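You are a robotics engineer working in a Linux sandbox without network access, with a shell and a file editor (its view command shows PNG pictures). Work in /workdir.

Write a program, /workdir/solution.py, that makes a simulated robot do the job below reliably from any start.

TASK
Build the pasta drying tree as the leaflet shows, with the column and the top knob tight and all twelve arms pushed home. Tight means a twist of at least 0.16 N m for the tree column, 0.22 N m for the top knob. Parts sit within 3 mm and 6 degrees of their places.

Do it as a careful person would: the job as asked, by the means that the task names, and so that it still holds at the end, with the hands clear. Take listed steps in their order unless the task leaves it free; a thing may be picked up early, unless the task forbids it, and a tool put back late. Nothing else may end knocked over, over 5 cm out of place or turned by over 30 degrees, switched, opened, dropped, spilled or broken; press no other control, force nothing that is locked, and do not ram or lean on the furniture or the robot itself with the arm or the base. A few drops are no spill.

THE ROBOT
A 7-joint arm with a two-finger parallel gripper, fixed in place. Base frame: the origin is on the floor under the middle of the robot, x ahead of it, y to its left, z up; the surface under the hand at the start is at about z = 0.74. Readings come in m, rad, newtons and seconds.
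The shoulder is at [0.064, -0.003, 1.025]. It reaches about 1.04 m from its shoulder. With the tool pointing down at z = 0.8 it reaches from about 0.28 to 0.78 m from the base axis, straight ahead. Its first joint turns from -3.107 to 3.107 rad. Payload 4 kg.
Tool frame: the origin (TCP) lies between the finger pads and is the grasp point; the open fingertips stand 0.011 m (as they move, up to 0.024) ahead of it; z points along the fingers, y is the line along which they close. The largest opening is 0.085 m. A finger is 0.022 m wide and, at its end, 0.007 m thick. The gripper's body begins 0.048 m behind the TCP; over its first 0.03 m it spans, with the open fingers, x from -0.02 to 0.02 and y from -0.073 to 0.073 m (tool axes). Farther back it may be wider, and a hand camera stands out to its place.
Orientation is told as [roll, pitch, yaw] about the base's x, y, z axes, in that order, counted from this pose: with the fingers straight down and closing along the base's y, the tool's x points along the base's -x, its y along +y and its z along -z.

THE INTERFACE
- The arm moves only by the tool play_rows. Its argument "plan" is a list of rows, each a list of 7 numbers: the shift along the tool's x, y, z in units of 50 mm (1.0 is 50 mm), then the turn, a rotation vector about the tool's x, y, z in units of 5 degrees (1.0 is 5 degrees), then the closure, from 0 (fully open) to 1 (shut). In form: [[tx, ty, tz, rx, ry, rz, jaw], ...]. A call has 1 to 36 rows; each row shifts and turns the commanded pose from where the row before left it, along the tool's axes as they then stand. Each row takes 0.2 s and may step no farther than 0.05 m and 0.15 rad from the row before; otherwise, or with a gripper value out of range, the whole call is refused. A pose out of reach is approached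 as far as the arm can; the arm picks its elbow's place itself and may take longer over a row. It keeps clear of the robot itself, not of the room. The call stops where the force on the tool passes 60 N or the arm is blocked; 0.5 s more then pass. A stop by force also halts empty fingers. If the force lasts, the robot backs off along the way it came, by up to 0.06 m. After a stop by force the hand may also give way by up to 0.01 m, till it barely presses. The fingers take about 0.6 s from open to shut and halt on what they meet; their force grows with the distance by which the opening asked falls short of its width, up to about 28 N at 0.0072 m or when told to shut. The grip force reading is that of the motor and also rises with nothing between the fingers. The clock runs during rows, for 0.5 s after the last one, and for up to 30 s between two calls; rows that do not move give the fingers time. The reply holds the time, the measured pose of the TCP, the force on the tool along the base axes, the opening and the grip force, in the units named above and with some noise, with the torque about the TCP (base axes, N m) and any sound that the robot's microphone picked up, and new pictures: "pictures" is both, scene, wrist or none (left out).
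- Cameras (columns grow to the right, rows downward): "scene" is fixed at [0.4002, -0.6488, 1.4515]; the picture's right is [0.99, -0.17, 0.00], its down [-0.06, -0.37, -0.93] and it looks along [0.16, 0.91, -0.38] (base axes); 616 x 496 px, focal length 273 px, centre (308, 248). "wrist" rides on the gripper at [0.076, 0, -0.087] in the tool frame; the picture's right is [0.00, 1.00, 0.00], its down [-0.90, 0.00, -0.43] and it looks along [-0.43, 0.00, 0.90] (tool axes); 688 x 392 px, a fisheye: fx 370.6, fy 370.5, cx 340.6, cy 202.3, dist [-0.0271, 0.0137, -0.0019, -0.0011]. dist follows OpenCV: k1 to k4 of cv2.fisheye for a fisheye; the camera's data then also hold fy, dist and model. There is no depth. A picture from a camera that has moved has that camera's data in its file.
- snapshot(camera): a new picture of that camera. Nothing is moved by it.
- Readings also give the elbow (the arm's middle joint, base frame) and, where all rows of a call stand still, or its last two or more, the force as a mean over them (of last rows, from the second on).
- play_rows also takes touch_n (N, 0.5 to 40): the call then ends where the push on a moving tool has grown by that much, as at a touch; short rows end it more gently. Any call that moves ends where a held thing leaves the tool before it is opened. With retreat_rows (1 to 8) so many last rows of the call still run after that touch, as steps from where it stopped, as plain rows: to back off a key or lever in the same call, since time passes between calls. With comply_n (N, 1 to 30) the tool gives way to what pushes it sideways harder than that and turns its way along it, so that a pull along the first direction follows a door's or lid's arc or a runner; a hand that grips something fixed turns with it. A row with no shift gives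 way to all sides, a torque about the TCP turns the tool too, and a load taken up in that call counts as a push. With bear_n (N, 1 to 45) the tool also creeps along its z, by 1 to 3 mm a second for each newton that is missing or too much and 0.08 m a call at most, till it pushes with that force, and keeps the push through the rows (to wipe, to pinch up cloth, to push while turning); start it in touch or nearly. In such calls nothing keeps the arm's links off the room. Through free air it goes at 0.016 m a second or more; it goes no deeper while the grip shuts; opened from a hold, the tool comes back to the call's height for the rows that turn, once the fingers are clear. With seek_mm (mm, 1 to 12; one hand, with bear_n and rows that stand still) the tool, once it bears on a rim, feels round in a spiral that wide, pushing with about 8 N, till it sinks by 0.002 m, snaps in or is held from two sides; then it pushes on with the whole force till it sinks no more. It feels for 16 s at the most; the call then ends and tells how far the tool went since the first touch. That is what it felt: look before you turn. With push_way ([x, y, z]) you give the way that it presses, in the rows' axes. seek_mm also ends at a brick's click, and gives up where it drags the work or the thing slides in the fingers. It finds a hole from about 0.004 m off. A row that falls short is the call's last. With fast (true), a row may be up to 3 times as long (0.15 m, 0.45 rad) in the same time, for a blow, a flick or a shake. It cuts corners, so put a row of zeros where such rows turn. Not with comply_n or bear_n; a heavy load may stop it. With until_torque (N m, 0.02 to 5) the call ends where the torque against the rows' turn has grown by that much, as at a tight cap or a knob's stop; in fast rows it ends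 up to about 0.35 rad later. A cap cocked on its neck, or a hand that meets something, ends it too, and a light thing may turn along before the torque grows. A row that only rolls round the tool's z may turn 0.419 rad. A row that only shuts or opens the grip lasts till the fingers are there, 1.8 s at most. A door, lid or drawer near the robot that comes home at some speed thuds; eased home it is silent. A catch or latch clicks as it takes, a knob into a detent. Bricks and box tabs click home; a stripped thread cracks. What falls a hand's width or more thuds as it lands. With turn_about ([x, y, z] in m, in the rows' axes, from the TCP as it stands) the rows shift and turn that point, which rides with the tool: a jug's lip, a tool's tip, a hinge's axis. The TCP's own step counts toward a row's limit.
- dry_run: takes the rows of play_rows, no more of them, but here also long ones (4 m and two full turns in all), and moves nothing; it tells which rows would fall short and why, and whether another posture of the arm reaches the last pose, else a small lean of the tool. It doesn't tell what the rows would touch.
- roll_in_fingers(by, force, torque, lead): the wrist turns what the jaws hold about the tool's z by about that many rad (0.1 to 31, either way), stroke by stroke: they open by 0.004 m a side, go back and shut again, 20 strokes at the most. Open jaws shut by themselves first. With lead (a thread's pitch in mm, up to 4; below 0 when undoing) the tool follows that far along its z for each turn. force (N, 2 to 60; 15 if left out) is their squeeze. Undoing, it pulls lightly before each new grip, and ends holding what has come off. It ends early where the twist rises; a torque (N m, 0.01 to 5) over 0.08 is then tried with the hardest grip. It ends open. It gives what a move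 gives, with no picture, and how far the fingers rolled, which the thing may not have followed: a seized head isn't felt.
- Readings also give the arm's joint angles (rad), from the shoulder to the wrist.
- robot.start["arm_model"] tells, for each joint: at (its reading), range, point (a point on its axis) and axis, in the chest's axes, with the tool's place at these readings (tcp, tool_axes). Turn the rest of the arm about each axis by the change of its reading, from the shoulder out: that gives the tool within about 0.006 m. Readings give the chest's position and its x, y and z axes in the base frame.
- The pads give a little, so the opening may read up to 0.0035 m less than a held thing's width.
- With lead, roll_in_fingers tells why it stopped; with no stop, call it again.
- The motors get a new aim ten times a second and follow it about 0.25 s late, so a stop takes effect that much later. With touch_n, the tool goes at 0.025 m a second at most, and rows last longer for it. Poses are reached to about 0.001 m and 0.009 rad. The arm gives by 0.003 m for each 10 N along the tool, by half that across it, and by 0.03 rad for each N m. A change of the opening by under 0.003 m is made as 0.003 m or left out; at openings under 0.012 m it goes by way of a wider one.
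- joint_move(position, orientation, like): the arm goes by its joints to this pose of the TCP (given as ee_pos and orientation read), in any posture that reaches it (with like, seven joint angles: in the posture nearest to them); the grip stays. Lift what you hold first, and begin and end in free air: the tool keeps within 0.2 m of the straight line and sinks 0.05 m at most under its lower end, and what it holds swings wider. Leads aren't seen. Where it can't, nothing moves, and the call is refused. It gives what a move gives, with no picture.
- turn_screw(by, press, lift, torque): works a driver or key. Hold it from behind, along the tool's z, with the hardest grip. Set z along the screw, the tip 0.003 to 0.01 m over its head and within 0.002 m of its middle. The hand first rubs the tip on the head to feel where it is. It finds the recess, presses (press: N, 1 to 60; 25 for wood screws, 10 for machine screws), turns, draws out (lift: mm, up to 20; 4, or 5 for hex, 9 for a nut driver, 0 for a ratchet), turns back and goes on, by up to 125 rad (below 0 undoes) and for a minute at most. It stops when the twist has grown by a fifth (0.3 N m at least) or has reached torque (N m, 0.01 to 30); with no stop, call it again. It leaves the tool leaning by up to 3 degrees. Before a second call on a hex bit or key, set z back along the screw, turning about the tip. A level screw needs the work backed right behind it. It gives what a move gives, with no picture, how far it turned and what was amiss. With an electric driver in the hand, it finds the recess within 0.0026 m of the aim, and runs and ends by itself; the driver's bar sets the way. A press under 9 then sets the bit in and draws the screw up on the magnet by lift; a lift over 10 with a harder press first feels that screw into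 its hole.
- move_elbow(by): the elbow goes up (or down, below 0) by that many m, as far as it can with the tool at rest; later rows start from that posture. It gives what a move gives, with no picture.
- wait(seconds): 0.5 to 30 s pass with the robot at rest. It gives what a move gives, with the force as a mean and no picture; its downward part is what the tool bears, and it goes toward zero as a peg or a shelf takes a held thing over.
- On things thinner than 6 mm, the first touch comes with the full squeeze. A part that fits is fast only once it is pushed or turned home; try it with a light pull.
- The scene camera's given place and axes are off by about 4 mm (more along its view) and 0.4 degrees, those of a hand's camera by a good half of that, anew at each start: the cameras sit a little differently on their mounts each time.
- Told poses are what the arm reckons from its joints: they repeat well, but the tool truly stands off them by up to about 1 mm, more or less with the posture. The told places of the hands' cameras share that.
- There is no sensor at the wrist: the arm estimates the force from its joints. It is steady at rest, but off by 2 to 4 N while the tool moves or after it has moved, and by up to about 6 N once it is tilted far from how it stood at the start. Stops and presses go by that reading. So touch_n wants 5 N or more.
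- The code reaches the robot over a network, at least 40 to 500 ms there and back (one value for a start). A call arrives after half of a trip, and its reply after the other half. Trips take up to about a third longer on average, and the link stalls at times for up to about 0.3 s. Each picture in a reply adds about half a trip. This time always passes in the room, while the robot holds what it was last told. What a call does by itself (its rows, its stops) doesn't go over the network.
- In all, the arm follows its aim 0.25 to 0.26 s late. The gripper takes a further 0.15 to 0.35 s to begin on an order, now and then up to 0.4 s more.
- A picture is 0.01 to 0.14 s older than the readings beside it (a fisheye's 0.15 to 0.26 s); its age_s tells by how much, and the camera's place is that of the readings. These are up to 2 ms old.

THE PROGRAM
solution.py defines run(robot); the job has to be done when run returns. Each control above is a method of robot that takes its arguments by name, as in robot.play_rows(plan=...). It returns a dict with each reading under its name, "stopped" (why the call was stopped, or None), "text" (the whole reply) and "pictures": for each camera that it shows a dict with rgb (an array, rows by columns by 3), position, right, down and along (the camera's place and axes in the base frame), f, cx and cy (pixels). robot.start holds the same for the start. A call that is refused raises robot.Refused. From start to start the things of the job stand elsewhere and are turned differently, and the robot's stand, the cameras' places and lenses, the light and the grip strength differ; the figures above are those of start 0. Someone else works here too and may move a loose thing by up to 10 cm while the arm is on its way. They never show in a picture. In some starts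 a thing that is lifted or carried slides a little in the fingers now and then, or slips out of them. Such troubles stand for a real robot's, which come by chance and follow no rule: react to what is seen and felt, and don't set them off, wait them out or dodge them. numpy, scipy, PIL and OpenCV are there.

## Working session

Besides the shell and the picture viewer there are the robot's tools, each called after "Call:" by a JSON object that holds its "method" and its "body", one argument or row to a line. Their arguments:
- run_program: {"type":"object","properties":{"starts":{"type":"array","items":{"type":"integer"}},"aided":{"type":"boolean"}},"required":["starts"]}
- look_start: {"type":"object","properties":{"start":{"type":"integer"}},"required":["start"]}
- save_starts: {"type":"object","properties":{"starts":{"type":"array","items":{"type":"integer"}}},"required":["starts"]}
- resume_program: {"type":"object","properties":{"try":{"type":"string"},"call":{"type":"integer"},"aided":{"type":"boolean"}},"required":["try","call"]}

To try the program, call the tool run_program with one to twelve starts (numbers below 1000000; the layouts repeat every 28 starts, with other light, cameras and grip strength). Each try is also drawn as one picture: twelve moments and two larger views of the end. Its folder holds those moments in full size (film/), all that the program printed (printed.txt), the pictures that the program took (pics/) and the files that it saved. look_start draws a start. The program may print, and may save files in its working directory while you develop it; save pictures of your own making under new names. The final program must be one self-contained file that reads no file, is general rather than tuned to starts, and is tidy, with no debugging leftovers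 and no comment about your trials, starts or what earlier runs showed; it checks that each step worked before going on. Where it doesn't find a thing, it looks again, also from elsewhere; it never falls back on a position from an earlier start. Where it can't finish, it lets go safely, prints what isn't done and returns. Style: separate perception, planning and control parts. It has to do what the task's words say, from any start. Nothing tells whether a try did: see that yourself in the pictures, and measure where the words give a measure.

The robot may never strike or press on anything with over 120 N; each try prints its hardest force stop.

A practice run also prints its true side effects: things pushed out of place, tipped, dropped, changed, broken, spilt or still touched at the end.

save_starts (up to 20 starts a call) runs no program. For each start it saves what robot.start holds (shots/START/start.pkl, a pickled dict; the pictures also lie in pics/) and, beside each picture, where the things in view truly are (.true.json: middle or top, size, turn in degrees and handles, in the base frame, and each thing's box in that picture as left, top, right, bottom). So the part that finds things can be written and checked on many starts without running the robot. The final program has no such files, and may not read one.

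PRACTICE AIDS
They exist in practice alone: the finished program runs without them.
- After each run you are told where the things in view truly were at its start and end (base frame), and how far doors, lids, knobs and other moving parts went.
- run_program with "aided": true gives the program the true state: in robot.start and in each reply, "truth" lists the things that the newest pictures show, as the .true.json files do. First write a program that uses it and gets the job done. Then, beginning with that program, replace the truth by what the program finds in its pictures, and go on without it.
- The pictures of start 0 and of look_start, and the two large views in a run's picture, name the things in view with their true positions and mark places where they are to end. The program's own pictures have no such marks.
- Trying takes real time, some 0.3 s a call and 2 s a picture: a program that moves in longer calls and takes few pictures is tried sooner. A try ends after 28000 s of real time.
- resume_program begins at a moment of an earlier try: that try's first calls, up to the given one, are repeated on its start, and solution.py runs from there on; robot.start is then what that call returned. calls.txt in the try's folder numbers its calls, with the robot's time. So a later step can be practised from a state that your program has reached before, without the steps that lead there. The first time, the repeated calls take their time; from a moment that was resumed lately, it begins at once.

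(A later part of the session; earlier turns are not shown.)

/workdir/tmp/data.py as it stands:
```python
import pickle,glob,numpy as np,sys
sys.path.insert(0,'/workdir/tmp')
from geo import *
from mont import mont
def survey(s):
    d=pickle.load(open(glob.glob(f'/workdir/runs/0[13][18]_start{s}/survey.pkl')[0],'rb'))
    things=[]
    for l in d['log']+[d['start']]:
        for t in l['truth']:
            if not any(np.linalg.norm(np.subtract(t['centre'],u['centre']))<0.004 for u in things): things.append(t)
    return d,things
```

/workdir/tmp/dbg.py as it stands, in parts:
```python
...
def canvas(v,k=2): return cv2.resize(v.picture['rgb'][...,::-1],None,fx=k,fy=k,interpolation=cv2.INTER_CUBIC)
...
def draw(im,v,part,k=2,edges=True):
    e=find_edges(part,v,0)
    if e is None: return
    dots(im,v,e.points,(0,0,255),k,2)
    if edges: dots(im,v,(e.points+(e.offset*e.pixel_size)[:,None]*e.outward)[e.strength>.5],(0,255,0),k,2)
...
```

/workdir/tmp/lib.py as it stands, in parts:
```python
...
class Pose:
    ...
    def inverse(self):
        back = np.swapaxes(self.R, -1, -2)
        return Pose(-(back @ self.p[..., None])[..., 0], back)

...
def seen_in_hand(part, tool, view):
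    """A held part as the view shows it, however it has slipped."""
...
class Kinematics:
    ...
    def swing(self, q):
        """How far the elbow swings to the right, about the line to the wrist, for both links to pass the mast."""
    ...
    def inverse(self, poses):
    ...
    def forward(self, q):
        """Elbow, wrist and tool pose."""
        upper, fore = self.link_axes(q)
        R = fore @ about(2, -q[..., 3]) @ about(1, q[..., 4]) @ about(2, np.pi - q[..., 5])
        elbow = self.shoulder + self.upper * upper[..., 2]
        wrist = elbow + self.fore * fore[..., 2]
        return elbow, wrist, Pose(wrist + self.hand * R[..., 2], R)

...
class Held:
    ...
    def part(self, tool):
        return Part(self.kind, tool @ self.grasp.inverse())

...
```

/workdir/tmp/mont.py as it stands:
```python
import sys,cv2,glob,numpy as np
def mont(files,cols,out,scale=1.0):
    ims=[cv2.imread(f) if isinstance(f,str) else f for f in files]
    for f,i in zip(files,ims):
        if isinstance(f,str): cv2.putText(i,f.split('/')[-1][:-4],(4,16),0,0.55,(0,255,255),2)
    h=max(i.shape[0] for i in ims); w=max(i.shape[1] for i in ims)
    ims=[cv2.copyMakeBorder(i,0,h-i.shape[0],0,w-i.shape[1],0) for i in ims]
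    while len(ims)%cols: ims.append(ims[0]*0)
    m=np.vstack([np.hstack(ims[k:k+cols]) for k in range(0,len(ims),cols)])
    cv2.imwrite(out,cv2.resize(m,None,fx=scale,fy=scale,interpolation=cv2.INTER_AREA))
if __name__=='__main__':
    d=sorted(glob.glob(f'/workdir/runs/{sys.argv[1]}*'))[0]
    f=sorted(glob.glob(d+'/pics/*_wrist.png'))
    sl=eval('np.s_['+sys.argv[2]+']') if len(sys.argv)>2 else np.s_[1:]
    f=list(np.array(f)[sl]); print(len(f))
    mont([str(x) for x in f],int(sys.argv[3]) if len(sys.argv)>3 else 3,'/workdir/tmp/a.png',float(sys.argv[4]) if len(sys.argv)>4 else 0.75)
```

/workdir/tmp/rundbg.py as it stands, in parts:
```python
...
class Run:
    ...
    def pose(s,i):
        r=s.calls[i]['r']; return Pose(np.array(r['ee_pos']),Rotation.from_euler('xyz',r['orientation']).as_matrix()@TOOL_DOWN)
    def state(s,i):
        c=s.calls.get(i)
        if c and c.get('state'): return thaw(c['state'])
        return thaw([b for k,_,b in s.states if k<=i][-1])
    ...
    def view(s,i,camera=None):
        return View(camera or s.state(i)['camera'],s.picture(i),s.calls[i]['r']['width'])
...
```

```bash
cd /workdir; cat src/20*.py
```

```text
# ======================================================================================
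# Perception: pictures and colours
# ======================================================================================

def tints(rgb):
    """Yellowness and redness as logarithms of channel ratios, and the brightness."""
    logs = np.log(rgb + 4.0)
    return logs[..., 1] - logs[..., 2], logs[..., 0] - logs[..., 1], rgb.mean(-1)


class HandCamera:
    """What holds for all pictures of the hand camera: its mounting error and its colour cast."""

    def __init__(self):
        self.mount = upright(np.zeros(3))
        self.table_tint = None

    def learn_tint(self, pictures):
        """Takes the colour of the table, the bluest large thing in view, as the reference."""
        pixels = np.vstack([cv2.blur(p["rgb"], (3, 3))[::3, ::3].reshape(-1, 3) for p in pictures])
        yellow, red, light = tints(pixels[pixels.max(1) < 250].astype(np.float32))
        warmth = np.where(light > 85, yellow + red, np.nan)
        table = warmth < np.nanpercentile(warmth, 12) + 0.09
        self.table_tint = float(np.median(yellow[table])), float(np.median(red[table]))


class View:
    """A picture of the hand camera, with the maps of its colours."""

    def __init__(self, camera, picture, opening):
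        self.camera, self.picture = camera, picture
        self.told = Pose(np.array(picture["position"], float),
                         np.array([picture[name] for name in ("right", "down", "along")], float).T)
        self.focal = picture["f"]
        self.rgb = cv2.GaussianBlur(picture["rgb"].astype(np.float32), (0, 0), 0.6)
        self.maps = self.classify()
        self.maps["usable"] = self.beside_fingers(opening)

    @property
    def pose(self):
        return self.told @ self.camera.mount

    def classify(self):
        yellow, red, light = tints(self.rgb)
        yellow, red = yellow - self.camera.table_tint[0], red - self.camera.table_tint[1]
        warm, green, shade = yellow + red, (yellow - red) / 2, ramp(light, 75, 45)
        pink = cv2.GaussianBlur(red - yellow, (0, 0), 0.6)
        wood = ramp(yellow, 0.2, 0.3) * ramp(red, 0.52, 0.46) * ramp(red, 0.0, 0.08) * ramp(light, 40, 60)
        brown = ramp(red + 0.2 * shade, 0.38, 0.48) * ramp(yellow + 0.1 * shade, 0.18, 0.28) * ramp(light, 190, 160)
        return {
            "table": ramp(warm, 0.17, 0.11) * ramp(green, 0.055, 0.035) * ramp(light, 50, 70),
            "white": ramp(warm, 0.10, 0.16) * ramp(yellow, 0.30, 0.22) * ramp(light, 120, 160),
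            "wood": wood,
            "lit wood": wood * light * np.exp(3 * (pink + 0.25)),
            "pink": pink,
            "brown": brown,
            "timber": np.maximum(wood, brown),
            "green": ramp(red, -0.05, -0.13) * ramp(yellow, 0.08, 0.16),
            "light": light,
            "rgb": self.rgb,
            "look": np.dstack([yellow, red, 0.35 * np.log(light + 20)]),
        }

    def beside_fingers(self, opening):
        """1 for the pixels that the fingers and their links do not hide."""
        mask = np.ones(self.rgb.shape[:2], np.float32)
        tip, inner = fingertip_reach(opening), opening / 2
        axes = about(1, -0.445) @ about(2, np.pi / 2)
        camera = Pose(CAMERA_PLACE, axes) @ self.camera.mount
        pad = (0.012, (-0.0015, 0.009), (0.001, -0.04))
        back = (0.012, (0.0, 0.015), (-0.017, -0.04))
        joint = (0.02, (0.001, 0.017), (-0.037, -0.06))
        link = (0.02, (0.001, 0.033), (-0.047, -0.06))
        knuckle = (0.02, (0.001, 0.05), (-0.057, -0.066))
        for side, (depth, across, along) in itertools.product((-1, 1), (pad, back, joint, link, knuckle)):
            corners = np.array(list(itertools.product((-depth, 0, depth), across, along))) + (0, inner, tip)
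            pixels = self.pixels(camera.local(corners * (1, side, 1)))
            cv2.fillConvexPoly(mask, cv2.convexHull(np.round(pixels).astype(np.int32)), 0.0)
        mask[[0, -1]] = mask[:, [0, -1]] = 0
        return mask

    def without(self, shapes):
        """This view with the pixels that the shapes take up marked as unusable."""
        other, mask = copy.copy(self), self.maps["usable"].copy()
        for points in itertools.chain(*(shape.hulls() for shape in shapes)):
            cv2.fillConvexPoly(mask, cv2.convexHull(np.round(self.project(points)).astype(np.int32)), 0.0)
        other.maps = {**self.maps, "usable": mask}
        return other

    def pixels(self, local):
        """Where points in the camera's axes show in the fisheye picture."""
        p = self.picture
        off = np.maximum(np.hypot(local[..., 0], local[..., 1]), 1e-9)
        angle = np.minimum(np.arctan2(off, local[..., 2]), 1.4)
        scale = angle * np.polyval([*p["dist"][::-1], 1.0], angle ** 2) / off
        return np.stack([p["cx"] + p["f"] * scale * local[..., 0], p["cy"] + p["fy"] * scale * local[..., 1]], -1)

    def project(self, pts):
        return self.pixels(self.pose.local(pts)).astype(np.float32)

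    def read(self, name, pixels):
        """A map's values at a two-dimensional array of pixels; 0 outside the picture."""
        return cv2.remap(self.maps[name], pixels, None, cv2.INTER_LINEAR)

    def shows(self, pts):
        return self.read("usable", self.project(np.reshape(pts, (1, -1, 3))))[0] > 0.99


# ======================================================================================
# Perception: fitting the outlines of parts
# ======================================================================================

def silhouette(kind, eye):
    """Points on the outline of a part seen from eye, and the outward directions; in its frame."""
    profile = np.array([(kind.profile[0][0], 0), *kind.profile, (kind.profile[-1][0], 0)])
    steps = np.diff(profile, axis=0)
    faces = unit(np.c_[steps[:, 0], -steps[:, 1]])
    round_ = heading(np.linspace(0, 2 * np.pi, max(28, int(kind.radius / 0.0007)), endpoint=False))
    points, outward = [], []
    for (height, radius), before, after in zip(profile[1:-1], faces, faces[1:]):
        rim = radius * round_ + height * UP
        one, two = (face[0] * round_ + face[1] * UP for face in (before, after))
        across = unit(np.cross(np.cross(UP, round_), eye - rim))
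        on_edge = dot(one, eye - rim) * dot(two, eye - rim) < 0
        points.append(rim[on_edge])
        outward.append((across * np.sign(dot(across, one + two))[:, None])[on_edge])
    for start, step, (out, up) in zip(profile[1:-2], steps[1:-1], faces[1:-1]):
        count = int(np.hypot(*step) / max(0.002, kind.length / 70))
        height, radius = (start + np.outer((np.arange(count) + 0.5) / max(count, 1), step)).T
        cosine = (radius - up / out * (eye[2] - height)) / max(np.hypot(eye[0], eye[1]), 1e-6)
        real = np.abs(cosine) < 1
        for side in (-1, 1):
            radial = heading(bearing(eye) + side * np.arccos(cosine[real]))
            points.append(radius[real, None] * radial + height[real, None] * UP)
            outward.append(out * radial + up * UP)
    points, outward = np.vstack(points), np.vstack(outward)
    free = ~ray_meets(kind, eye, points + 0.0007 * outward)
    return points[free], outward[free]


def ray_meets(kind, eye, through):
    """Whether the rays from eye through these points meet the part; in its frame."""
    heights, radii = np.array(kind.profile).T
    ray = through - eye
    nearest = -(ray[:, :2] @ eye[:2]) / np.maximum(dot(ray[:, :2], ray[:, :2]), 1e-12)
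    rise = np.where(np.abs(ray[:, 2:]) < 1e-9, 1e-9, ray[:, 2:])
    probes = eye + np.c_[nearest, (heights - eye[2]) / rise][..., None] * ray[:, None]
    within = np.abs(probes[..., 2] - (heights[0] + heights[-1]) / 2) <= np.ptp(heights) / 2 + 1e-6
    return np.any(within & (np.hypot(probes[..., 0], probes[..., 1]) < np.interp(probes[..., 2], heights, radii)), 1)


@dataclass
class Edges:
    """Outline points of a part in one view, and how many pixels further out an edge was found."""
    view: View
    points: np.ndarray
    outward: np.ndarray
    offset: np.ndarray
    strength: np.ndarray

    @property
    def pixel_size(self):
        return np.linalg.norm(self.points - self.view.pose.p, axis=1) / self.view.focal

    @property
    def hits(self):
        """For each point, how well it lies on an edge."""
        return self.strength * ramp(np.abs(self.offset) - 0.0004 / self.pixel_size, 1.6, 0.9)


def find_edges(part, view, window):
    """Looks for the part's edge within window of where its outline should be; None if out of view."""
    eye = view.pose.p
    points, outward = silhouette(part.kind, part.pose.local(eye))
    points, outward = part.pose.world(points), outward @ part.pose.R.T
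    shown = view.shows(points) if len(points) else []
    if np.sum(shown) < 8:
        return None
    points, outward = points[shown], outward[shown]
    size = np.linalg.norm(points - eye, axis=1) / view.focal
    reach = max(2.5, window / np.median(size))
    steps = np.arange(-np.ceil(reach) - 3, np.ceil(reach) + 3.1, 0.5)
    pixels = view.project(points[:, None] + steps[:, None] * (size[:, None] * outward)[:, None])
    look, rgb, own, usable = (view.read(name, pixels) for name in ("look", "rgb", part.kind.colour, "usable"))
    change, slope = (np.linalg.norm(values[:, 7:-3] - values[:, 3:-7], axis=-1) for values in (look, rgb))
    inside, outside = np.maximum(own[:, :-10], own[:, 2:-8]), own[:, 10:]
    change *= 1 - 0.5 * outside
    if part.kind is ARM:    # against a rack an arm may show by nothing but its pinker hue
        pink = view.read("pink", pixels)
        fading = np.clip(1.2 * (pink[:, :-10] - pink[:, 7:-3]), 0, 0.1) * outside * own[:, 7:-3]
        change, slope = np.maximum(change, fading), np.maximum(slope, 600 * fading)
    response = change * inside * (usable[:, :-10] * usable[:, 10:] > 0.99)
    steps = steps[5:-5]
    best = np.clip(np.argmax(response * np.exp(-0.6 * (steps / reach) ** 2), 1), 1, len(steps) - 2)
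    rows, near = np.arange(len(points))[:, None], np.clip(best[:, None] + np.arange(-4, 5), 0, len(steps) - 1)
    peak = slope[rows, near]
    peak = np.maximum(peak - 0.6 * peak.max(1, keepdims=True), 1e-9)
    offset = dot(peak, steps[near]) / peak.sum(1)
    return Edges(view, points, outward, offset, ramp(response[rows[:, 0], best], 0.015, 0.06))


def stretch_support(part, views, bounds, least_points):
    """The share of the outline that lies on edges: in all, and between bounds along the axis where enough is in view."""
    found = [edges for view in views if (edges := find_edges(part, view, 0)) is not None]
    if not found:
        return 0.0, []
    hits = np.concatenate([edges.hits for edges in found])
    stretch = np.digitize(part.pose.local(np.vstack([edges.points for edges in found]))[:, 2], bounds)
    return hits.mean(), [hits[stretch == i].mean() for i, least in enumerate(least_points) if sum(stretch == i) >= least]


def support(part, views):
    """The share of the outline that lies on edges; an arm also needs some in each of its stretches."""
    whole, stretches = stretch_support(part, views, (0.002, 0.03, 0.13, 0.158), (6, 16, 16, 16, 6))
    return float(min(whole, 0.25 + min(stretches, default=0.0)) if part.kind is ARM else whole)


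def freedom(shifts=(), turns=()):
    """The ways in which a fit may move a thing: columns of (shift, turn), each one deviation long."""
    return np.array([[*s, 0, 0, 0] for s in shifts] + [[0, 0, 0, *t] for t in turns], float).reshape(-1, 6).T


def sliding(deviation):
    return freedom(deviation * np.eye(3)[:2])


def floating(part, shift, tilt):
    return freedom(np.diag(np.broadcast_to(shift, 3)), np.broadcast_to(tilt, 2)[:, None] * part.pose.R.T[:2])


class OutlineFit:
    """Moves parts, and on request the camera's mount, until their outlines lie on edges."""

    MOUNT_FREEDOM = freedom(np.diag((0.002, 0.002, 0.006)), 0.004 * np.eye(3))
    EDGE_NOISE, INDEPENDENT_POINTS = 0.5, 12

    def __init__(self, parts, freedoms, views, calibrate=False):
        self.parts, self.views, self.camera = parts, views, views[0].camera
        self.freedoms = list(freedoms) + [self.MOUNT_FREEDOM if calibrate else freedom()]
        ends = np.cumsum([0] + [f.shape[1] for f in self.freedoms])
        self.slots = [slice(a, b) for a, b in zip(ends, ends[1:])]
        self.moved = np.zeros(ends[-1] + len(parts))
        self.swell = ends[-1]

    def run(self, window):
        for scale in (1, 0.7, 0.4, 0.2, 0, 0):
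            found = [(i, edges) for i, part in enumerate(self.parts) for view in self.views
                     if (edges := find_edges(part, view, scale * window)) is not None]
            if not found:
                break
            self.apply(self.solve(found, scale * window))
        for part in self.parts:
            part.support = support(part, self.views)

    def solve(self, found, window):
        """The robust least-squares step, in deviations, towards the edges."""
        rows, offsets, weights, spreads = [], [], [], []
        for i, edges in found:
            eye, count = edges.view.pose, len(edges.points)
            slope = edges.outward / edges.pixel_size[:, None]
            row = np.zeros((count, len(self.moved)))
            row[:, self.slots[i]] = np.c_[slope, np.cross(edges.points - self.parts[i].middle, slope)] @ self.freedoms[i]
            row[:, self.slots[-1]] = -np.c_[slope @ eye.R, np.cross(edges.points - eye.p, slope) @ eye.R] @ self.freedoms[-1]
            row[:, self.swell + i] = self.EDGE_NOISE
            rows.append(row)
            offsets.append(edges.offset - self.EDGE_NOISE * self.moved[self.swell + i])
            weights.append(edges.strength * min(1, self.INDEPENDENT_POINTS / count) / self.EDGE_NOISE ** 2)
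            spreads.append(np.maximum(0.8, 0.4 * window / edges.pixel_size))
        rows, offsets, weights, spreads = map(np.concatenate, (rows, offsets, weights, spreads))
        step = np.zeros(len(self.moved))
        for slack in (3, 2, 1, 1, 1):
            weighted = rows.T * (weights / (1 + ((offsets - rows @ step) / (slack * spreads)) ** 2) ** 2)
            step = np.linalg.solve(weighted @ rows + np.eye(len(step)), weighted @ offsets - self.moved)
        return step

    def apply(self, step):
        self.moved += step
        twists = [f @ step[slot] for f, slot in zip(self.freedoms, self.slots)]
        for part, twist in zip(self.parts, twists):
            part.pose = part.pose.turned(part.middle, twist[3:]).shifted(twist[:3])
        self.camera.mount = self.camera.mount @ Pose(twists[-1][:3], turn_matrix(twists[-1][3:]))


def fitted(part, ways, views, window):
    """A copy of the part, fitted to the views."""
    part = replace(part)
    OutlineFit([part], [ways], views).run(window)
    return part


def anywhere(deviation):
    return freedom(np.diag((deviation, deviation, 0.5 * deviation)))


def sighted(part, views, least, trust=0.9):
    """The level shift of an upright part that the views show, or None if none shows it near its place.

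    A view from the side is only believed across its line of sight.
    """
    weights, pulls = [], []
    for view in views:
        found = fitted(part, anywhere(0.003), [view], 0.006)
        shift, sight = found.pose.p - part.pose.p, unit(part.middle - view.pose.p)
        trace("   sighted", part.kind.name, found.support, np.array([shift @ unit(np.cross(UP, sight)), shift @ sight, shift[2]]) * 1e3)
        if found.support >= least and np.linalg.norm(shift) < 0.008:
            across = unit(np.cross(UP, sight))
            onward = np.cross(across, UP)
            weights.append(np.outer(across, across) + sight[2] ** 8 * np.outer(onward, onward))
            pulls.append(weights[-1] @ (shift - sight * shift[2] / min(sight[2], -0.5)))
    return np.linalg.solve(sum(weights) + (1 / trust - 1) * np.eye(3), sum(pulls)) if weights else None


def hinged(part, hinge, shifts, turns):
    """The freedom of a part to shift, and to turn about a point."""
    turns = np.array(turns)
    return np.c_[freedom(shifts), np.c_[np.cross(turns, part.middle - hinge), turns].T]


def best_fit(guesses, ways, views, window, good):
    """The fit of the first guess, unless that is not good and the fit of another one is clearly better."""
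    best = None
    for guess in guesses:
        found = fitted(guess, ways(guess), views, window)
        if best is None or found.support > best.support + 0.1:
            best = found
        if best.support >= good:
            break
    return best


def lengthwise_shift(arm, views, reach=0.08, step=0.002):
    """How far to slide an arm along itself onto the stretch that has its colour and its side edges."""
    marks = np.arange(-reach, ARM.length + reach, step)
    bar = Part(replace(ARM, profile=((marks[0], ARM.radius), (marks[-1], ARM.radius))), arm.pose)
    core, evidence = arm.pose.world(np.outer(marks, UP)), np.zeros(len(marks))
    for view in views:
        evidence -= 2 * view.shows(core) * (1 - view.read("wood", view.project(core[None]))[0])
        if edges := find_edges(bar, view, 0):
            np.add.at(evidence, np.argmin(np.abs(arm.pose.local(edges.points)[:, 2:] - marks), 1), edges.hits - 0.3)
    totals = np.convolve(evidence, np.ones(round(ARM.length / step)), "valid")
    shifts = marks[:len(totals)]
    return shifts[np.argmax(totals - 60 * np.abs(shifts))]


def fitted_lengthwise(part, ways, views):
    """A fitted copy of the part; an arm whose sides fit but not its ends is tried further along as well."""
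    first = fitted(part, ways(part), views, 0.006)
    if part.kind is ARM and 0.24 < first.support < 0.7 and abs(shift := lengthwise_shift(first, views)) > 0.004:
        second = fitted(replace(first, pose=first.pose.advanced(shift)), ways(first), views, 0.005)
        return second if second.support > first.support - 0.15 else first
    return first


def fitted_in_hand(part, tool, view, slides=(0.0,), tips=(0.0,)):
    """The best fit of a held part: it may sit aside with the pads, and have slid or tipped between them."""
    side, across, forward = tool.R.T
    pads, axis = tool.advanced(PAD_CENTRE).p, part.pose.axis
    if part.kind is ARM:
        normal = np.cross(across, axis)
        shifts, turns = [0.001 * across, 0.002 * axis, 0.0015 * normal], [0.02 * across, 0.005 * normal]
    else:
        shifts, turns = [0.001 * across, 0.002 * side, 0.002 * forward], [0.01 * across]
    guesses = [replace(part, pose=part.pose.turned(pads, tip * across).shifted(slide * axis))
               for slide, tip in itertools.product(slides, tips)]
    return best_fit(guesses, lambda guess: hinged(guess, pads, shifts, turns), [view], 0.005, 0.4)


def seen_in_hand(part, tool, view):
    """A held part as the view shows it, however it has slipped."""
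    if part.kind is ARM:
        return fitted_in_hand(part, tool, view, (0.0, lengthwise_shift(part, [view])), (0.0, -0.1, 0.1, -0.25, 0.25))
    found = fitted_in_hand(part, tool, view, (0.0, -0.007, -0.014), (0.0, -0.12, 0.12))
    sight = unit(part.pose.advanced(0.012).p - view.pose.p)
    found.pose = found.pose.shifted(-sight * np.clip((found.pose.p - part.pose.p) @ sight, -0.002, 0.002))
    return found


def sitting_in_hand(arm, tool, view, woodwork):
    """The held arm as the view shows it, or None if its colour or its edges are not about where they should be.

    Edges in front of other woodwork are left out.
    """
    plain = view.without(woodwork)
    found = fitted_in_hand(arm, tool, plain)
    core = found.pose.world(np.outer(np.arange(0.004, ARM.length - 0.003, 0.001), UP))
    lit = view.shows(core) & (np.linalg.norm(core - tool.advanced(PAD_CENTRE).p, axis=1) > 0.03)
    gaps = np.sum(lit & (view.read("wood", view.project(core[None]))[0] < 0.5))
    _, stretches = stretch_support(found, [plain], (0.002, 0.158), (6, 16, 6))
    trace("   sitting", gaps, np.array(stretches) * 100, arm.pose.local(found.pose.p) * 1e3)
    sits = gaps <= 4 and min(stretches, default=1.0) > 0.35 and np.linalg.norm(found.pose.p - arm.pose.p) < 0.007
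    return found if sits else None


def seen_in_hole(hole, views):
    """The arm that hangs in a hole, given by the pose of a level arm that is fully in; it may stand out."""
    way, mouth = hole.axis, hole.advanced(HUB.radius - HOLE_BOTTOM).p
    side = np.cross(UP, way)
    guesses = [hanging(hole.advanced(out), swing) for out in (0, 0.006, 0.012) for swing in (0, -0.05, 0.05)]
    shifts, turns = [0.003 * way, 0.001 * side, 0.0007 * UP], [0.03 * UP, 0.012 * side]
    return best_fit(guesses, lambda guess: hinged(guess, mouth, shifts, turns), views, 0.005, 0.6)


def laid_down(arm, views):
    """The arm laid level on one of the usual rests, if that fits the views about as well as its own pose."""
    rests = TABLE_Z + np.array([ARM.radius, ARM.radius + RACK_FLOOR, RACK_HEIGHT])
    ends = np.maximum([arm.pose.p[2], arm.reversed().p[2]], rests[0])
    rest = rests[np.argmin(np.abs(rests - ends.mean()))]
    if np.abs(ends - rest).max() < 0.004:
        pose = holding(ARM.length / 2 * UP, at_height(arm.middle, rest), axes_along(at_height(arm.pose.axis, 0)))
        level = fitted(Part(ARM, pose), freedom(0.003 * np.eye(3)[:2], [0.03 * UP]), views, 0.003)
        if level.support > arm.support - 0.15:
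            return level
    one, other = at_height(arm.pose.p, ends[0]), at_height(arm.reversed().p, ends[1])
    return replace(arm, pose=Pose(one, axes_along(other - one)))


def seen_lying(part, views):
    """A lying part as the views show it."""
    found = fitted_lengthwise(part, lambda guess: floating(guess, (0.005, 0.005, 0.003), 0.04), views)
    return laid_down(found, views) if part.kind is ARM else found


def hole_contrast(hub, view, angles, rise=0.0, width=0.3):
    """How much darker it is just inside than just outside the rims of holes at these angles round a hub.

    Also returns how well the view shows each of these places.
    """
    around, rings = np.linspace(0, 2 * np.pi, 24, endpoint=False), []
    for radius in HOLE_RADIUS * np.array([1 - width, 1 + width]):
        side = HUB.radius * heading(angles[:, None] + np.arcsin(radius * np.cos(around) / HUB.radius))
        pixels = view.project(hub.pose.world(side + (HUB.length / 2 + rise + radius * np.sin(around))[:, None] * UP))
        rings.append((np.log(view.read("light", pixels) + 6), view.read("usable", pixels) > 0.99))
    shown = rings[0][1] & rings[1][1]
    contrast = (np.clip(rings[1][0] - rings[0][0], -0.6, 0.6) * shown).sum(1) / (shown.sum(1) + 1e-9)
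    facing = dot(heading(angles), unit(hub.pose.local(view.pose.p) - HUB.radius * heading(angles)))
    return contrast, ramp(facing, 0.15, 0.8) * ramp(shown.mean(1), 0.6, 1.0)


def summit(score):
    """Weights that pick out the top of a score."""
    return np.maximum(score - 0.8 * score.max(), 1e-12)


def hole_yaw(hub, views):
    """The turn about the hub's axis that brings its x onto a side hole, and the holes' contrast."""
    angles = np.radians(np.arange(0, 360, 0.5))
    total, weight = np.zeros(len(angles)), np.zeros(len(angles))
    for view in views:
        seen_there = fitted(hub, anywhere(0.0015), [view], 0.003)
        contrast, seen = hole_contrast(seen_there, view, angles, width=0.15)
        total, weight = total + seen * contrast, weight + seen
    contrast = total.reshape(4, -1).sum(0) / (weight.reshape(4, -1).sum(0) + 0.2)
    return float(np.angle(summit(contrast) @ np.exp(4j * angles[:len(contrast)])) / 4), float(contrast.max())


def hole_offset(hub, way, view):
    """By what turn round the hub and what rise the hole that faces this way is off its place, or None."""
    turns, rises = np.radians(np.arange(-12, 12.1, 0.5)), np.arange(-0.004, 0.0041, 0.0004)
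    angles = bearing(way @ hub.pose.R) + turns
    contrast, seen = np.array([hole_contrast(hub, view, angles, rise, 0.12) for rise in rises]).transpose(1, 0, 2)
    best = np.unravel_index(np.argmax(contrast * (seen > 0)), contrast.shape)
    trace("   hole", contrast[best], seen[best], np.degrees(turns[best[1]]), rises[best[0]] * 1e3)
    if contrast[best] < 0.2 or seen[best] < 0.4:
        return None
    weights = summit(contrast * (seen > 0))
    return np.average(turns, weights=weights.sum(0)), np.average(rises, weights=weights.sum(1))
```

```bash
cd /workdir/tmp; cat dbg.py; cat > t_c1.py <<'E'
from rundbg import *
r=Run('051_start17')
print(r.pics[:70])
ims=[]
for i in (41,197,235):
    st=r.state(i); v=r.view(i); tool=r.pose(i); exp=st['held'].part(tool)
    f=seen_in_hand(exp,tool,v)
    print(i,'exp foot',exp.pose.p,exp.pose.axis,'found',f.pose.p,f.pose.axis,f.support, 'open',r.calls[i]['r']['width'])
    c=canvas(v); draw(c,v,exp,(255,0,0)); draw(c,v,f,(0,255,0)); ims.append(c)
mont(ims,'/workdir/tmp/o.png',2)
for i in range(36,50):
    c=r.calls[i]; print(i,c['n'],c['k'],c['rows'],c['r']['ee_pos'],c['r']['width'],c['r']['force'],c['r']['stopped'])
E
python3 t_c1.py
```

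```text
import sys; sys.path.insert(0,'/workdir/tmp')
import data, geo
from mont import mont
from lib import *
import lib
np.set_printoptions(precision=4,suppress=True,linewidth=200)
def canvas(v,k=2): return cv2.resize(v.picture['rgb'][...,::-1],None,fx=k,fy=k,interpolation=cv2.INTER_CUBIC)
def dots(im,v,pts,col,k=2,r=1):
    for u in v.project(np.reshape(pts,(-1,3))): cv2.circle(im,(int((u[0]+.5)*k*16-8),int((u[1]+.5)*k*16-8)),r*16//2,col,-1,cv2.LINE_AA,4)
def draw(im,v,part,k=2,edges=True):
    e=find_edges(part,v,0)
    if e is None: return
    dots(im,v,e.points,(0,0,255),k,2)
    if edges: dots(im,v,(e.points+(e.offset*e.pixel_size)[:,None]*e.outward)[e.strength>.5],(0,255,0),k,2)
def crop(im,v,p,w,h,k=2):
    u=(v.project(np.reshape(p,(1,3)))[0]*k).astype(int); im=cv2.copyMakeBorder(im,h,h,w,w,0)
    return im[max(0,u[1]+h//2):u[1]+h//2+h,max(0,u[0]+w//2):u[0]+w//2+w].copy()
def svs(s):
    d,th=data.survey(s); cam=HandCamera(); cam.learn_tint([l['pic'] for l in d['log']])
    return [View(cam,l['pic'],0.085) for l in d['log']],th,d
import pickle
KINDS={k.name:k for k in (BASE,COLUMN,HUB,SPACER,KNOB,ARM)}
def scene(s):
    sc,parts=pickle.load(open(f'/workdir/tmp/scene{s}.pkl','rb'))
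    for p in parts: p.kind=KINDS[p.kind.name]
    sc.base=[p for p in parts if p.kind is BASE][0]
    sc.loose=[p for p in parts if p.kind is not BASE and (p.kind is not SPACER or p.support>0.6)]
    return sc,Kinematics(data.survey(s)[0]['start'])
def tree(sc):
    ax=sc.base.pose.p
    sc.mounted=[Part(COLUMN,upright(at_height(ax,TABLE_Z+BASE_HEIGHT)))]
    for l in range(3):
        sc.mounted+=[Part(HUB,upright(at_height(ax,hub_foot(l)))),Part(SPACER,upright(at_height(ax,hub_foot(l)+HUB.length)))]
    sc.mounted+=[Part(KNOB,upright(at_height(ax,hub_foot(3))))]
    sc.loose=sc.of_kind(ARM)
import glob
def cal(s):
    d=pickle.load(open(sorted(glob.glob(f'/workdir/runs/0[34][90]_start{s}/survey.pkl'))[-1],'rb'))
    cam=HandCamera(); cam.learn_tint([l['pic'] for l in d['log'] if l['tag']=='sweep'])
    things=[]
    for l in d['log']+[d['start']]:
        for t in l['truth']:
            if not any(np.linalg.norm(np.subtract(t['centre'],u['centre']))<0.004 for u in things): things.append(t)
    vs=[View(cam,l['pic'],l['opening']) for l in d['log']]
    for v,l in zip(vs,d['log']): v.tag=l['tag']
    return cam,vs,things,d
[4, 6, 8, 10, 12, 14, 16, 18, 20, 22, 24, 26, 28, 31, 33, 35, 41, 119, 121, 123, 125, 127, 130, 132, 135, 137, 140, 143, 145, 147, 149, 151, 153, 155, 157, 159, 161, 169, 171, 173, 175, 177, 179, 181, 183, 185, 187, 189, 191, 197, 201, 203, 205, 207, 209, 211, 213, 215, 217, 219, 221, 223, 225, 227, 229, 235, 241, 262, 264, 267]
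41 exp foot [0.4567 0.069  0.8051] [-0.0119  0.0001  0.9999] found [0.4581 0.0757 0.7849] [-0.0119 -0.0075  0.9999] 0.7707478542450349 open 0.03Traceback (most recent call last):
  File "/workdir/tmp/t_c1.py", line 9, in <module>
    c=canvas(v); draw(c,v,exp,(255,0,0)); draw(c,v,f,(0,255,0)); ims.append(c)
                 ~~~~^^^^^^^^^^^^^^^^^^^
  File "/workdir/tmp/dbg.py", line 13, in draw
    dots(im,v,e.points,(0,0,255),k,2)
    ~~~~^^^^^^^^^^^^^^^^^^^^^^^^^^^^^
  File "/workdir/tmp/dbg.py", line 9, in dots
    for u in v.project(np.reshape(pts,(-1,3))): cv2.circle(im,(int((u[0]+.5)*k*16-8),int((u[1]+.5)*k*16-8)),r*16//2,col,-1,cv2.LINE_AA,4)
                                                                   ~~~~~~~~~^~
TypeError: can't multiply sequence by non-int of type 'numpy.float32'
```

```bash
cd /workdir/tmp; cat mont.py; sed -i 's/draw(c,v,exp,(255,0,0)); draw(c,v,f,(0,255,0))/draw(c,v,exp,edges=False); draw(c,v,f)/; s#mont(ims,.*#cv2.imwrite("o.png",np.vstack(ims[:2]))#' t_c1.py; python3 t_c1.py | tail -n +2
```

```text
import sys,cv2,glob,numpy as np
def mont(files,cols,out,scale=1.0):
    ims=[cv2.imread(f) if isinstance(f,str) else f for f in files]
    for f,i in zip(files,ims):
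        if isinstance(f,str): cv2.putText(i,f.split('/')[-1][:-4],(4,16),0,0.55,(0,255,255),2)
    h=max(i.shape[0] for i in ims); w=max(i.shape[1] for i in ims)
    ims=[cv2.copyMakeBorder(i,0,h-i.shape[0],0,w-i.shape[1],0) for i in ims]
    while len(ims)%cols: ims.append(ims[0]*0)
    m=np.vstack([np.hstack(ims[k:k+cols]) for k in range(0,len(ims),cols)])
    cv2.imwrite(out,cv2.resize(m,None,fx=scale,fy=scale,interpolation=cv2.INTER_AREA))
if __name__=='__main__':
    d=sorted(glob.glob(f'/workdir/runs/{sys.argv[1]}*'))[0]
    f=sorted(glob.glob(d+'/pics/*_wrist.png'))
    sl=eval('np.s_['+sys.argv[2]+']') if len(sys.argv)>2 else np.s_[1:]
    f=list(np.array(f)[sl]); print(len(f))
    mont([str(x) for x in f],int(sys.argv[3]) if len(sys.argv)>3 else 3,'/workdir/tmp/a.png',float(sys.argv[4]) if len(sys.argv)>4 else 0.75)
41 exp foot [0.4567 0.069  0.8051] [-0.0119  0.0001  0.9999] found [0.4581 0.0757 0.7849] [-0.0119 -0.0075  0.9999] 0.7707478542450349 open 0.03
197 exp foot [0.4531 0.0538 0.8064] [-0.0215 -0.004   0.9998] found [0.4528 0.0559 0.8109] [-0.0216 -0.0036  0.9998] 0.12212541292875645 open 0.0288
235 exp foot [0.4497 0.0532 0.8024] [-0.0018 -0.0011  1.    ] found [0.4498 0.0527 0.8035] [-0.0028  0.0029  1.    ] 0.7973096838531364 open 0.0308
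36 play_rows {} 4 [0.5842, 0.2451, 0.8305] 0.0519 [0.3, 0.2, 3.3] None
37 play_rows {'touch_n': 9} 7 [0.5909, 0.2239, 0.8104] 0.0519 [1.1, -0.2, 1.5] None
38 play_rows {} 1 [0.5907, 0.224, 0.8109] 0.03 [1.8, -0.2, 2.0] None
39 play_rows {} 7 [0.5905, 0.2239, 0.8712] 0.03 [1.8, 1.2, 0.0] None
40 play_rows {} 9 [0.4558, 0.0777, 0.876] 0.03 [3.3, 1.1, 3.8] None
41 play_rows {'pictures': 'wrist'} 1 [0.4558, 0.0777, 0.876] 0.03 [3.2, 1.0, 3.7] None
42 play_rows {} 2 [0.4542, 0.0723, 0.8743] 0.03 [2.5, 3.8, 4.7] None
43 play_rows {'touch_n': 6} 8 [0.4543, 0.0714, 0.8682] 0.03 [1.8, 0.9, 3.4] stopped in row 4: the force on the tool changed by as much as was asked; the commanded pose now lies on the row's line, as far along as the tool got
44 play_rows {} 2 [0.4542, 0.0713, 0.8734] 0.03 [1.0, -0.6, 0.4] None
45 play_rows {} 2 [0.4541, 0.0702, 0.8748] 0.03 [2.1, 0.0, 0.3] None
46 play_rows {'touch_n': 6} 8 [0.4546, 0.0704, 0.8684] 0.03 [1.0, -0.7, 2.0] stopped in row 4: the force on the tool changed by as much as was asked; the commanded pose now lies on the row's line, as far along as the tool got
47 play_rows {} 2 [0.4544, 0.0692, 0.8742] 0.03 [0.7, 0.1, 1.0] None
48 play_rows {} 2 [0.4547, 0.0726, 0.874] 0.03 [0.7, -2.1, 2.1] None
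49 play_rows {'touch_n': 6} 8 [0.455, 0.0729, 0.8737] 0.03 [1.6, 1.3, 1.3] stopped in row 3: the force on the tool changed by as much as was asked; the commanded pose now lies on the row's line, as far along as the tool got
```

View /workdir/tmp/o.png

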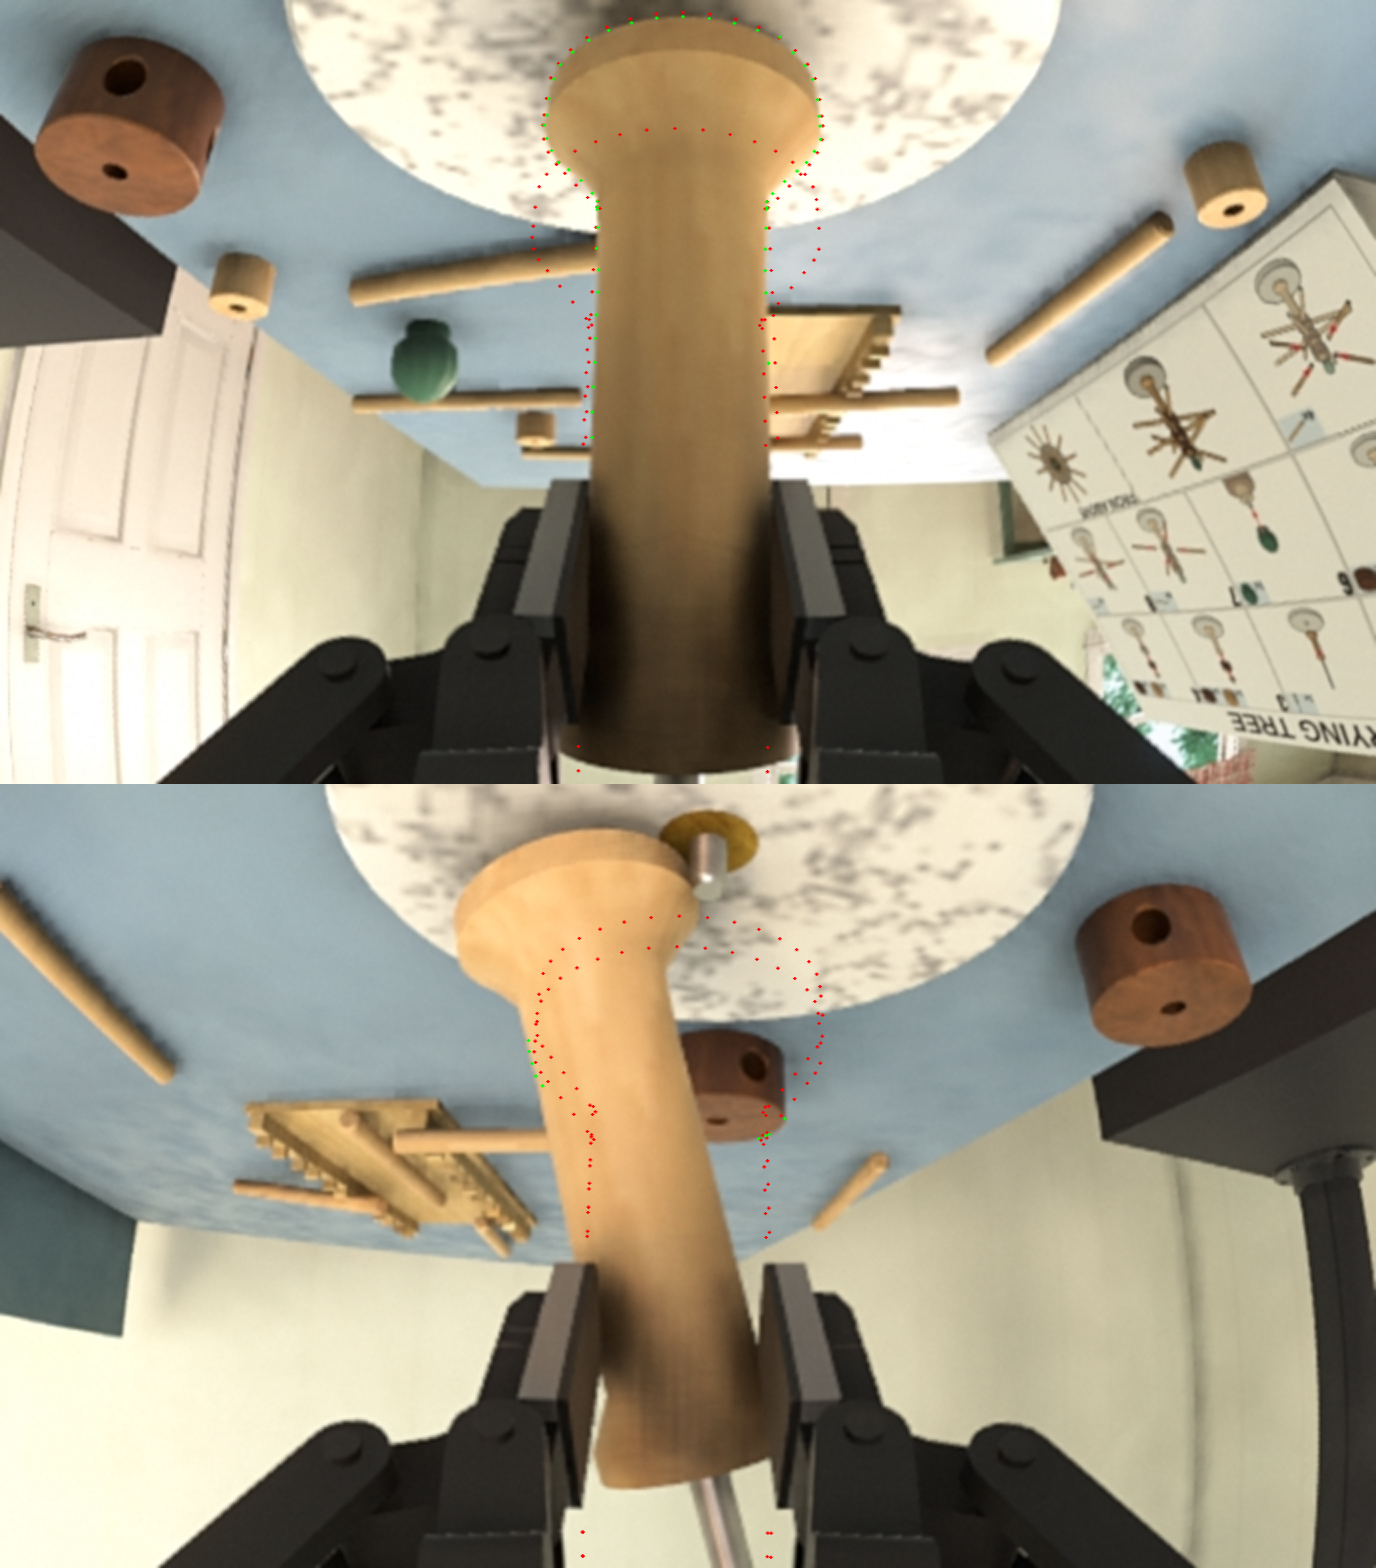

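```bash
cd /workdir; grep -h "held \(col\|hub\|spa\|knob\)" runs/04[5-8]*/trace.txt runs/051*/trace.txt | awk '{print $5,$6,$7}' | sort | awk '{a[$1]=a[$1]" "$2"/"$3} END{for(k in a) print k,a[k]}'; for d in runs/04[5-8]* runs/051*; do echo -n "$d: "; grep -h "peck\|rest " $d/trace.txt | awk '{if($4=="peck") n++; else {printf "%d ", n; n=0}} END{print ""}'; done; sed -n 408,430p runs/051_start16/trace.txt | cut -c1-200
cd tmp; cat > t_c2.py <<'E'
from rundbg import *
r=Run('051_start16'); kin=r.state(494)['kin']
for i in list(range(494,502))+list(range(560,570)):
    c=r.calls[i]; p=r.pose(i); q=kin.inverse(p)
    print(i,c['n'],c['k'],c['rows'],p.p,c['r']['width'],c['r']['force'],c['r']['stopped'],'E',c['r']['elbow'],kin.forward(q)[0].round(3),f"sw {kin.swing(q):.2f}",np.round(c['r']['joint angles'],2))
print(r.calls[566]['r']['text'])
r=Run('051_start17')
for i in list(range(454,461)):
    c=r.calls[i]; p=r.pose(i)
    print(i,c['n'],c['k'],c['rows'],p.p,c['r']['width'],c['r']['force'],c['r']['stopped'])
E
python3 t_c2.py
```

```text
column  0.01/0.12 0.09/0.77 0.35/0.85 0.55/0.80 0.57/0.77 0.59/0.89 0.63/0.88
spacer  0.15/0.90 0.17/0.58 0.25/0.69 0.25/0.74 0.25/0.88 0.31/0.73 0.33/0.70 0.37/0.59 0.45/0.62 0.51/0.74 0.51/0.98 0.54/1.00 0.57/0.84 0.58/0.87 0.72/0.82 0.89/1.00 0.90/0.97
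hub  0.06/0.49 0.07/0.44 0.12/0.85 0.13/0.83 0.15/0.55 0.17/0.46 0.33/0.98 0.37/0.52 0.41/1.00 0.42/0.53 0.47/0.90 0.53/0.54 0.63/1.00 0.68/0.87 0.72/1.00 0.73/1.00
knob  0.34/0.66 0.37/0.72 0.45/0.81 0.51/0.71 0.81/0.80
runs/045_start6: 
runs/045_start8: 
runs/046_start10: 
runs/046_start8: 
runs/047_start14: 1 1 3 1 1 1 1 1 
runs/047_start15: 1 1 2 1 3 11 11 1 
runs/048_start16: 
runs/048_start17: 1 1 1 2 1 1 1 2 
runs/051_start16: 1 1 1 1 1 1 1 1 
runs/051_start17: 26 1 1 1 1 2 1 7 
[566 1393s c101]    ! play_rows the upper arm leant on something, up to 21 N
[585 1420s c103]    sighted tree 0.83 [-0.2  2.4 -0.5]
[585 1420s c103]    sighted tree 0.81 [ 0.4  0.9 -0.4]
[585 1420s c103] tree [ 0.2656 -0.1302  0.    ] [0.1109 0.3172 0.74  ]
[585 1420s c103]    yaw 44.87 0.01 50.55
[585 1420s c103]    yaw 30.49 0.01 64.53
[585 1420s c103]    yaw 16.86 0.10 82.72
[585 1420s c103] stock a0.96
[585 1420s c103] pick arm 0.23 lean 2.02 [22.3  0.  69.3]
[589 1435s c110] refit arm 1.00 [ 0.6 -2.5  0. ] [-0.4004  0.5969  0.746 ]
[589 1435s c110]    anew 0.25 26.00 lean 2.02 [22.3  0.  69.3]
[594 1442s c110]    sitting 0 [100.   99.5 100. ] [ 0.3 -0.6  0. ]
[594 1442s c110] held arm 0.99 1.00 foot [-0.2  0.6 -0.3] tip -0.09 11.90
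[597 1452s c111]    sitting 0 [100. 100.] [-0.  -0.2  0.3]
[597 1452s c111] held arm 0.83 1.00 foot [-0.2  0.2  0.1] tip 0.03 11.60
[597 1452s c111]    sighted tree 0.90 [ 0.4  1.  -0.6]
[597 1452s c111]    hole 0.54 0.81 2.00 1.20
[600 1459s c111]    press 25.00 at 25.36 F [0.1 0.7 1.1]
[600 1459s c111] probe [0. 0. 0.]
[601 1461s c111]    press 14.00 at 16.25 F [ 3.5  1.9 -1.5]
[602 1463s c111]    press 25.00 at 25.03 F [0.9 1.2 0.4]
[603 1464s c112]    press 25.00 at 24.94 F [0.9 0.6 0.8]
[603 1464s c112] probe [ 0.  -0.  -1.8]
494 play_rows {'pictures': 'wrist'} 1 [-0.3431  0.5928  0.8402] 0.0445 [-2.4, -2.6, -0.5] None E [-0.0589, 0.3709, 1.184] [-0.055  0.373  1.181] sw 0.38 [ 1.9   1.19 -0.3   0.62 -0.18  1.3  -1.4 ]
495 play_rows {} 4 [-0.3643  0.5851  0.7949] 0.0445 [0.9, -0.8, -0.9] None E [-0.0609, 0.3808, 1.156] [-0.058  0.383  1.154] sw 0.49 [ 1.89  1.26 -0.44  0.64 -0.04  1.21 -1.45]
496 play_rows {'touch_n': 9} 7 [-0.3764  0.5808  0.7681] 0.0445 [1.0, -1.7, 1.8] None E [-0.0612, 0.3878, 1.1351] [-0.06   0.388  1.134] sw 0.57 [ 1.89  1.31 -0.54  0.64  0.07  1.16 -1.49]
497 play_rows {} 1 [-0.3781  0.5822  0.7772] 0.0 [-0.2, -1.8, 9.8] None E [-0.0578, 0.3869, 1.1408] [-0.059  0.386  1.141] sw 0.56 [ 1.88  1.3  -0.54  0.66  0.06  1.16 -1.49]
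498 play_rows {} 1 [-0.3779  0.5822  0.7767] 0.0258 [-0.9, -1.7, 1.0] None E [-0.0578, 0.3869, 1.1408] [-0.059  0.386  1.141] sw 0.55 [ 1.88  1.3  -0.54  0.66  0.06  1.15 -1.49]
499 play_rows {} 6 [-0.356   0.5879  0.8132] 0.0258 [-0.6, -1.8, 0.7] None E [-0.0461, 0.3841, 1.1619] [-0.057  0.378  1.169] sw 0.43 [ 1.86  1.25 -0.54  0.65  0.06  1.23 -1.49]
500 play_rows {} 14 [-0.2077  0.3221  1.1196] 0.0853 [1.2, -1.8, 1.2] None E [0.0852, 0.215, 1.3859] [0.088 0.228 1.377] sw 0.86 [ 1.5   0.56 -1.38  1.3   0.55  1.7  -1.89]
501 play_rows {'pictures': 'wrist'} 1 [-0.2078  0.3223  1.1197] 0.0853 [1.3, -1.5, 1.1] None E [0.0852, 0.215, 1.3859] [0.088 0.228 1.377] sw 0.86 [ 1.5   0.56 -1.38  1.3   0.55  1.7  -1.89]
560 play_rows {'pictures': 'wrist'} 1 [-0.3511  0.5971  0.8396] 0.0354 [1.6, -1.6, -1.4] None E [-0.0561, 0.351, 1.2252] [-0.05   0.355  1.223] sw 0.31 [ 1.9   1.08 -0.25  0.87 -0.24  1.03  1.5 ]
561 play_rows {} 4 [-0.3743  0.5963  0.795 ] 0.0354 [1.3, -1.4, 0.8] None E [-0.0569, 0.3688, 1.1891] [-0.055  0.371  1.188] sw 0.43 [ 1.89  1.18 -0.39  0.84 -0.07  0.96  1.41]
562 play_rows {'touch_n': 9} 7 [-0.3875  0.5949  0.7682] 0.0354 [0.3, -2.5, 1.0] None E [-0.0611, 0.3769, 1.1661] [-0.057  0.379  1.164] sw 0.50 [ 1.9   1.23 -0.46  0.82  0.01  0.92  1.37]
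563 play_rows {} 1 [-0.3883  0.5983  0.7772] 0.0 [0.9, 1.1, 9.5] None E [-0.06, 0.3761, 1.169] [-0.057  0.378  1.168] sw 0.50 [ 1.9   1.23 -0.46  0.81  0.01  0.93  1.38]
564 play_rows {} 1 [-0.3882  0.5982  0.7774] 0.0258 [0.1, -0.7, 0.3] None E [-0.0601, 0.376, 1.1699] [-0.057  0.378  1.168] sw 0.50 [ 1.89  1.23 -0.46  0.81  0.01  0.93  1.38]
565 play_rows {} 6 [-0.3648  0.5958  0.8132] 0.0258 [-0.6, -2.7, 0.4] None E [-0.0402, 0.3699, 1.1992] [-0.052  0.363  1.205] sw 0.37 [ 1.85  1.15 -0.48  0.87  0.01  0.97  1.38]
566 play_rows {} 27 [-0.1279  0.3391  1.1208] 0.0853 [-0.6, -1.0, 1.2] None E [0.1248, 0.156, 1.41] [0.131 0.165 1.406] sw 0.65 [ 1.24  0.43 -1.31  1.4   0.41  1.63 -2.2 ]
567 play_rows {'pictures': 'wrist'} 1 [-0.1278  0.3392  1.1207] 0.0853 [-0.6, -1.0, 1.3] None E [0.1248, 0.156, 1.41] [0.131 0.164 1.406] sw 0.65 [ 1.24  0.43 -1.31  1.4   0.41  1.63 -2.2 ]
568 play_rows {} 5 [-0.0188  0.3789  1.1207] 0.0853 [-0.1, -2.6, 0.5] None E [0.1618, 0.122, 1.4149] [0.079 0.079 1.438] sw 0.15 [ 0.94  0.4  -1.27  1.4   0.38  1.61 -2.15]
569 move_elbow {'by': 0.3} 0 [-0.0188  0.3792  1.1205] 0.0853 [0.3, -3.0, 2.0] None E [0.122, 0.0981, 1.4292] [0.08  0.08  1.437] sw 0.15 [ 1.07  0.29 -0.96  1.4   0.24  1.57 -2.  ]
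time: 1392.7
ee_pos: [-0.1279, 0.3391, 1.1208]
orientation: [0.003, 0.004, -2.841]
force: [-0.6, -1.0, 1.2]
mean force: [-0.37, -1.33, 1.31]
ft_torque: [0.05, -0.12, -0.06]
width: 0.0853
grip_force: 0.0
joint angles: [1.236, 0.428, -1.309, 1.395, 0.414, 1.63, -2.196]
elbow: [0.1248, 0.156, 1.41]
joints allow a turn about the tool's z of: [0.0, -5.76]
the upper arm leant on something, up to 21 N
chest position: [0.0001, -0.0, 1.0248]
chest axes: [[1.0, 0.0, 0.0], [0.0, 1.0, 0.0], [0.0, 0.0, 1.0]]
454 play_rows {'pictures': 'wrist'} 1 [ 0.4125 -0.0625  0.8459] 0.026 [0.9, -0.7, 2.9] None
455 play_rows {} 4 [ 0.4025 -0.065   0.7971] 0.026 [1.1, -0.8, 2.2] None
456 play_rows {'touch_n': 9} 7 [ 0.3962 -0.0662  0.7672] 0.026 [0.8, -0.5, 2.0] None
457 play_rows {} 1 [ 0.3962 -0.0661  0.7672] 0.0 [0.8, -0.6, 1.9] None
458 play_rows {} 1 [ 0.3962 -0.0661  0.7672] 0.026 [0.8, -0.6, 2.0] None
459 play_rows {} 6 [ 0.4066 -0.0638  0.8174] 0.026 [1.4, -0.4, 1.5] None
460 play_rows {} 30 [0.1848 0.4008 1.1196] 0.0853 [-0.6, -0.1, 1.8] None
```

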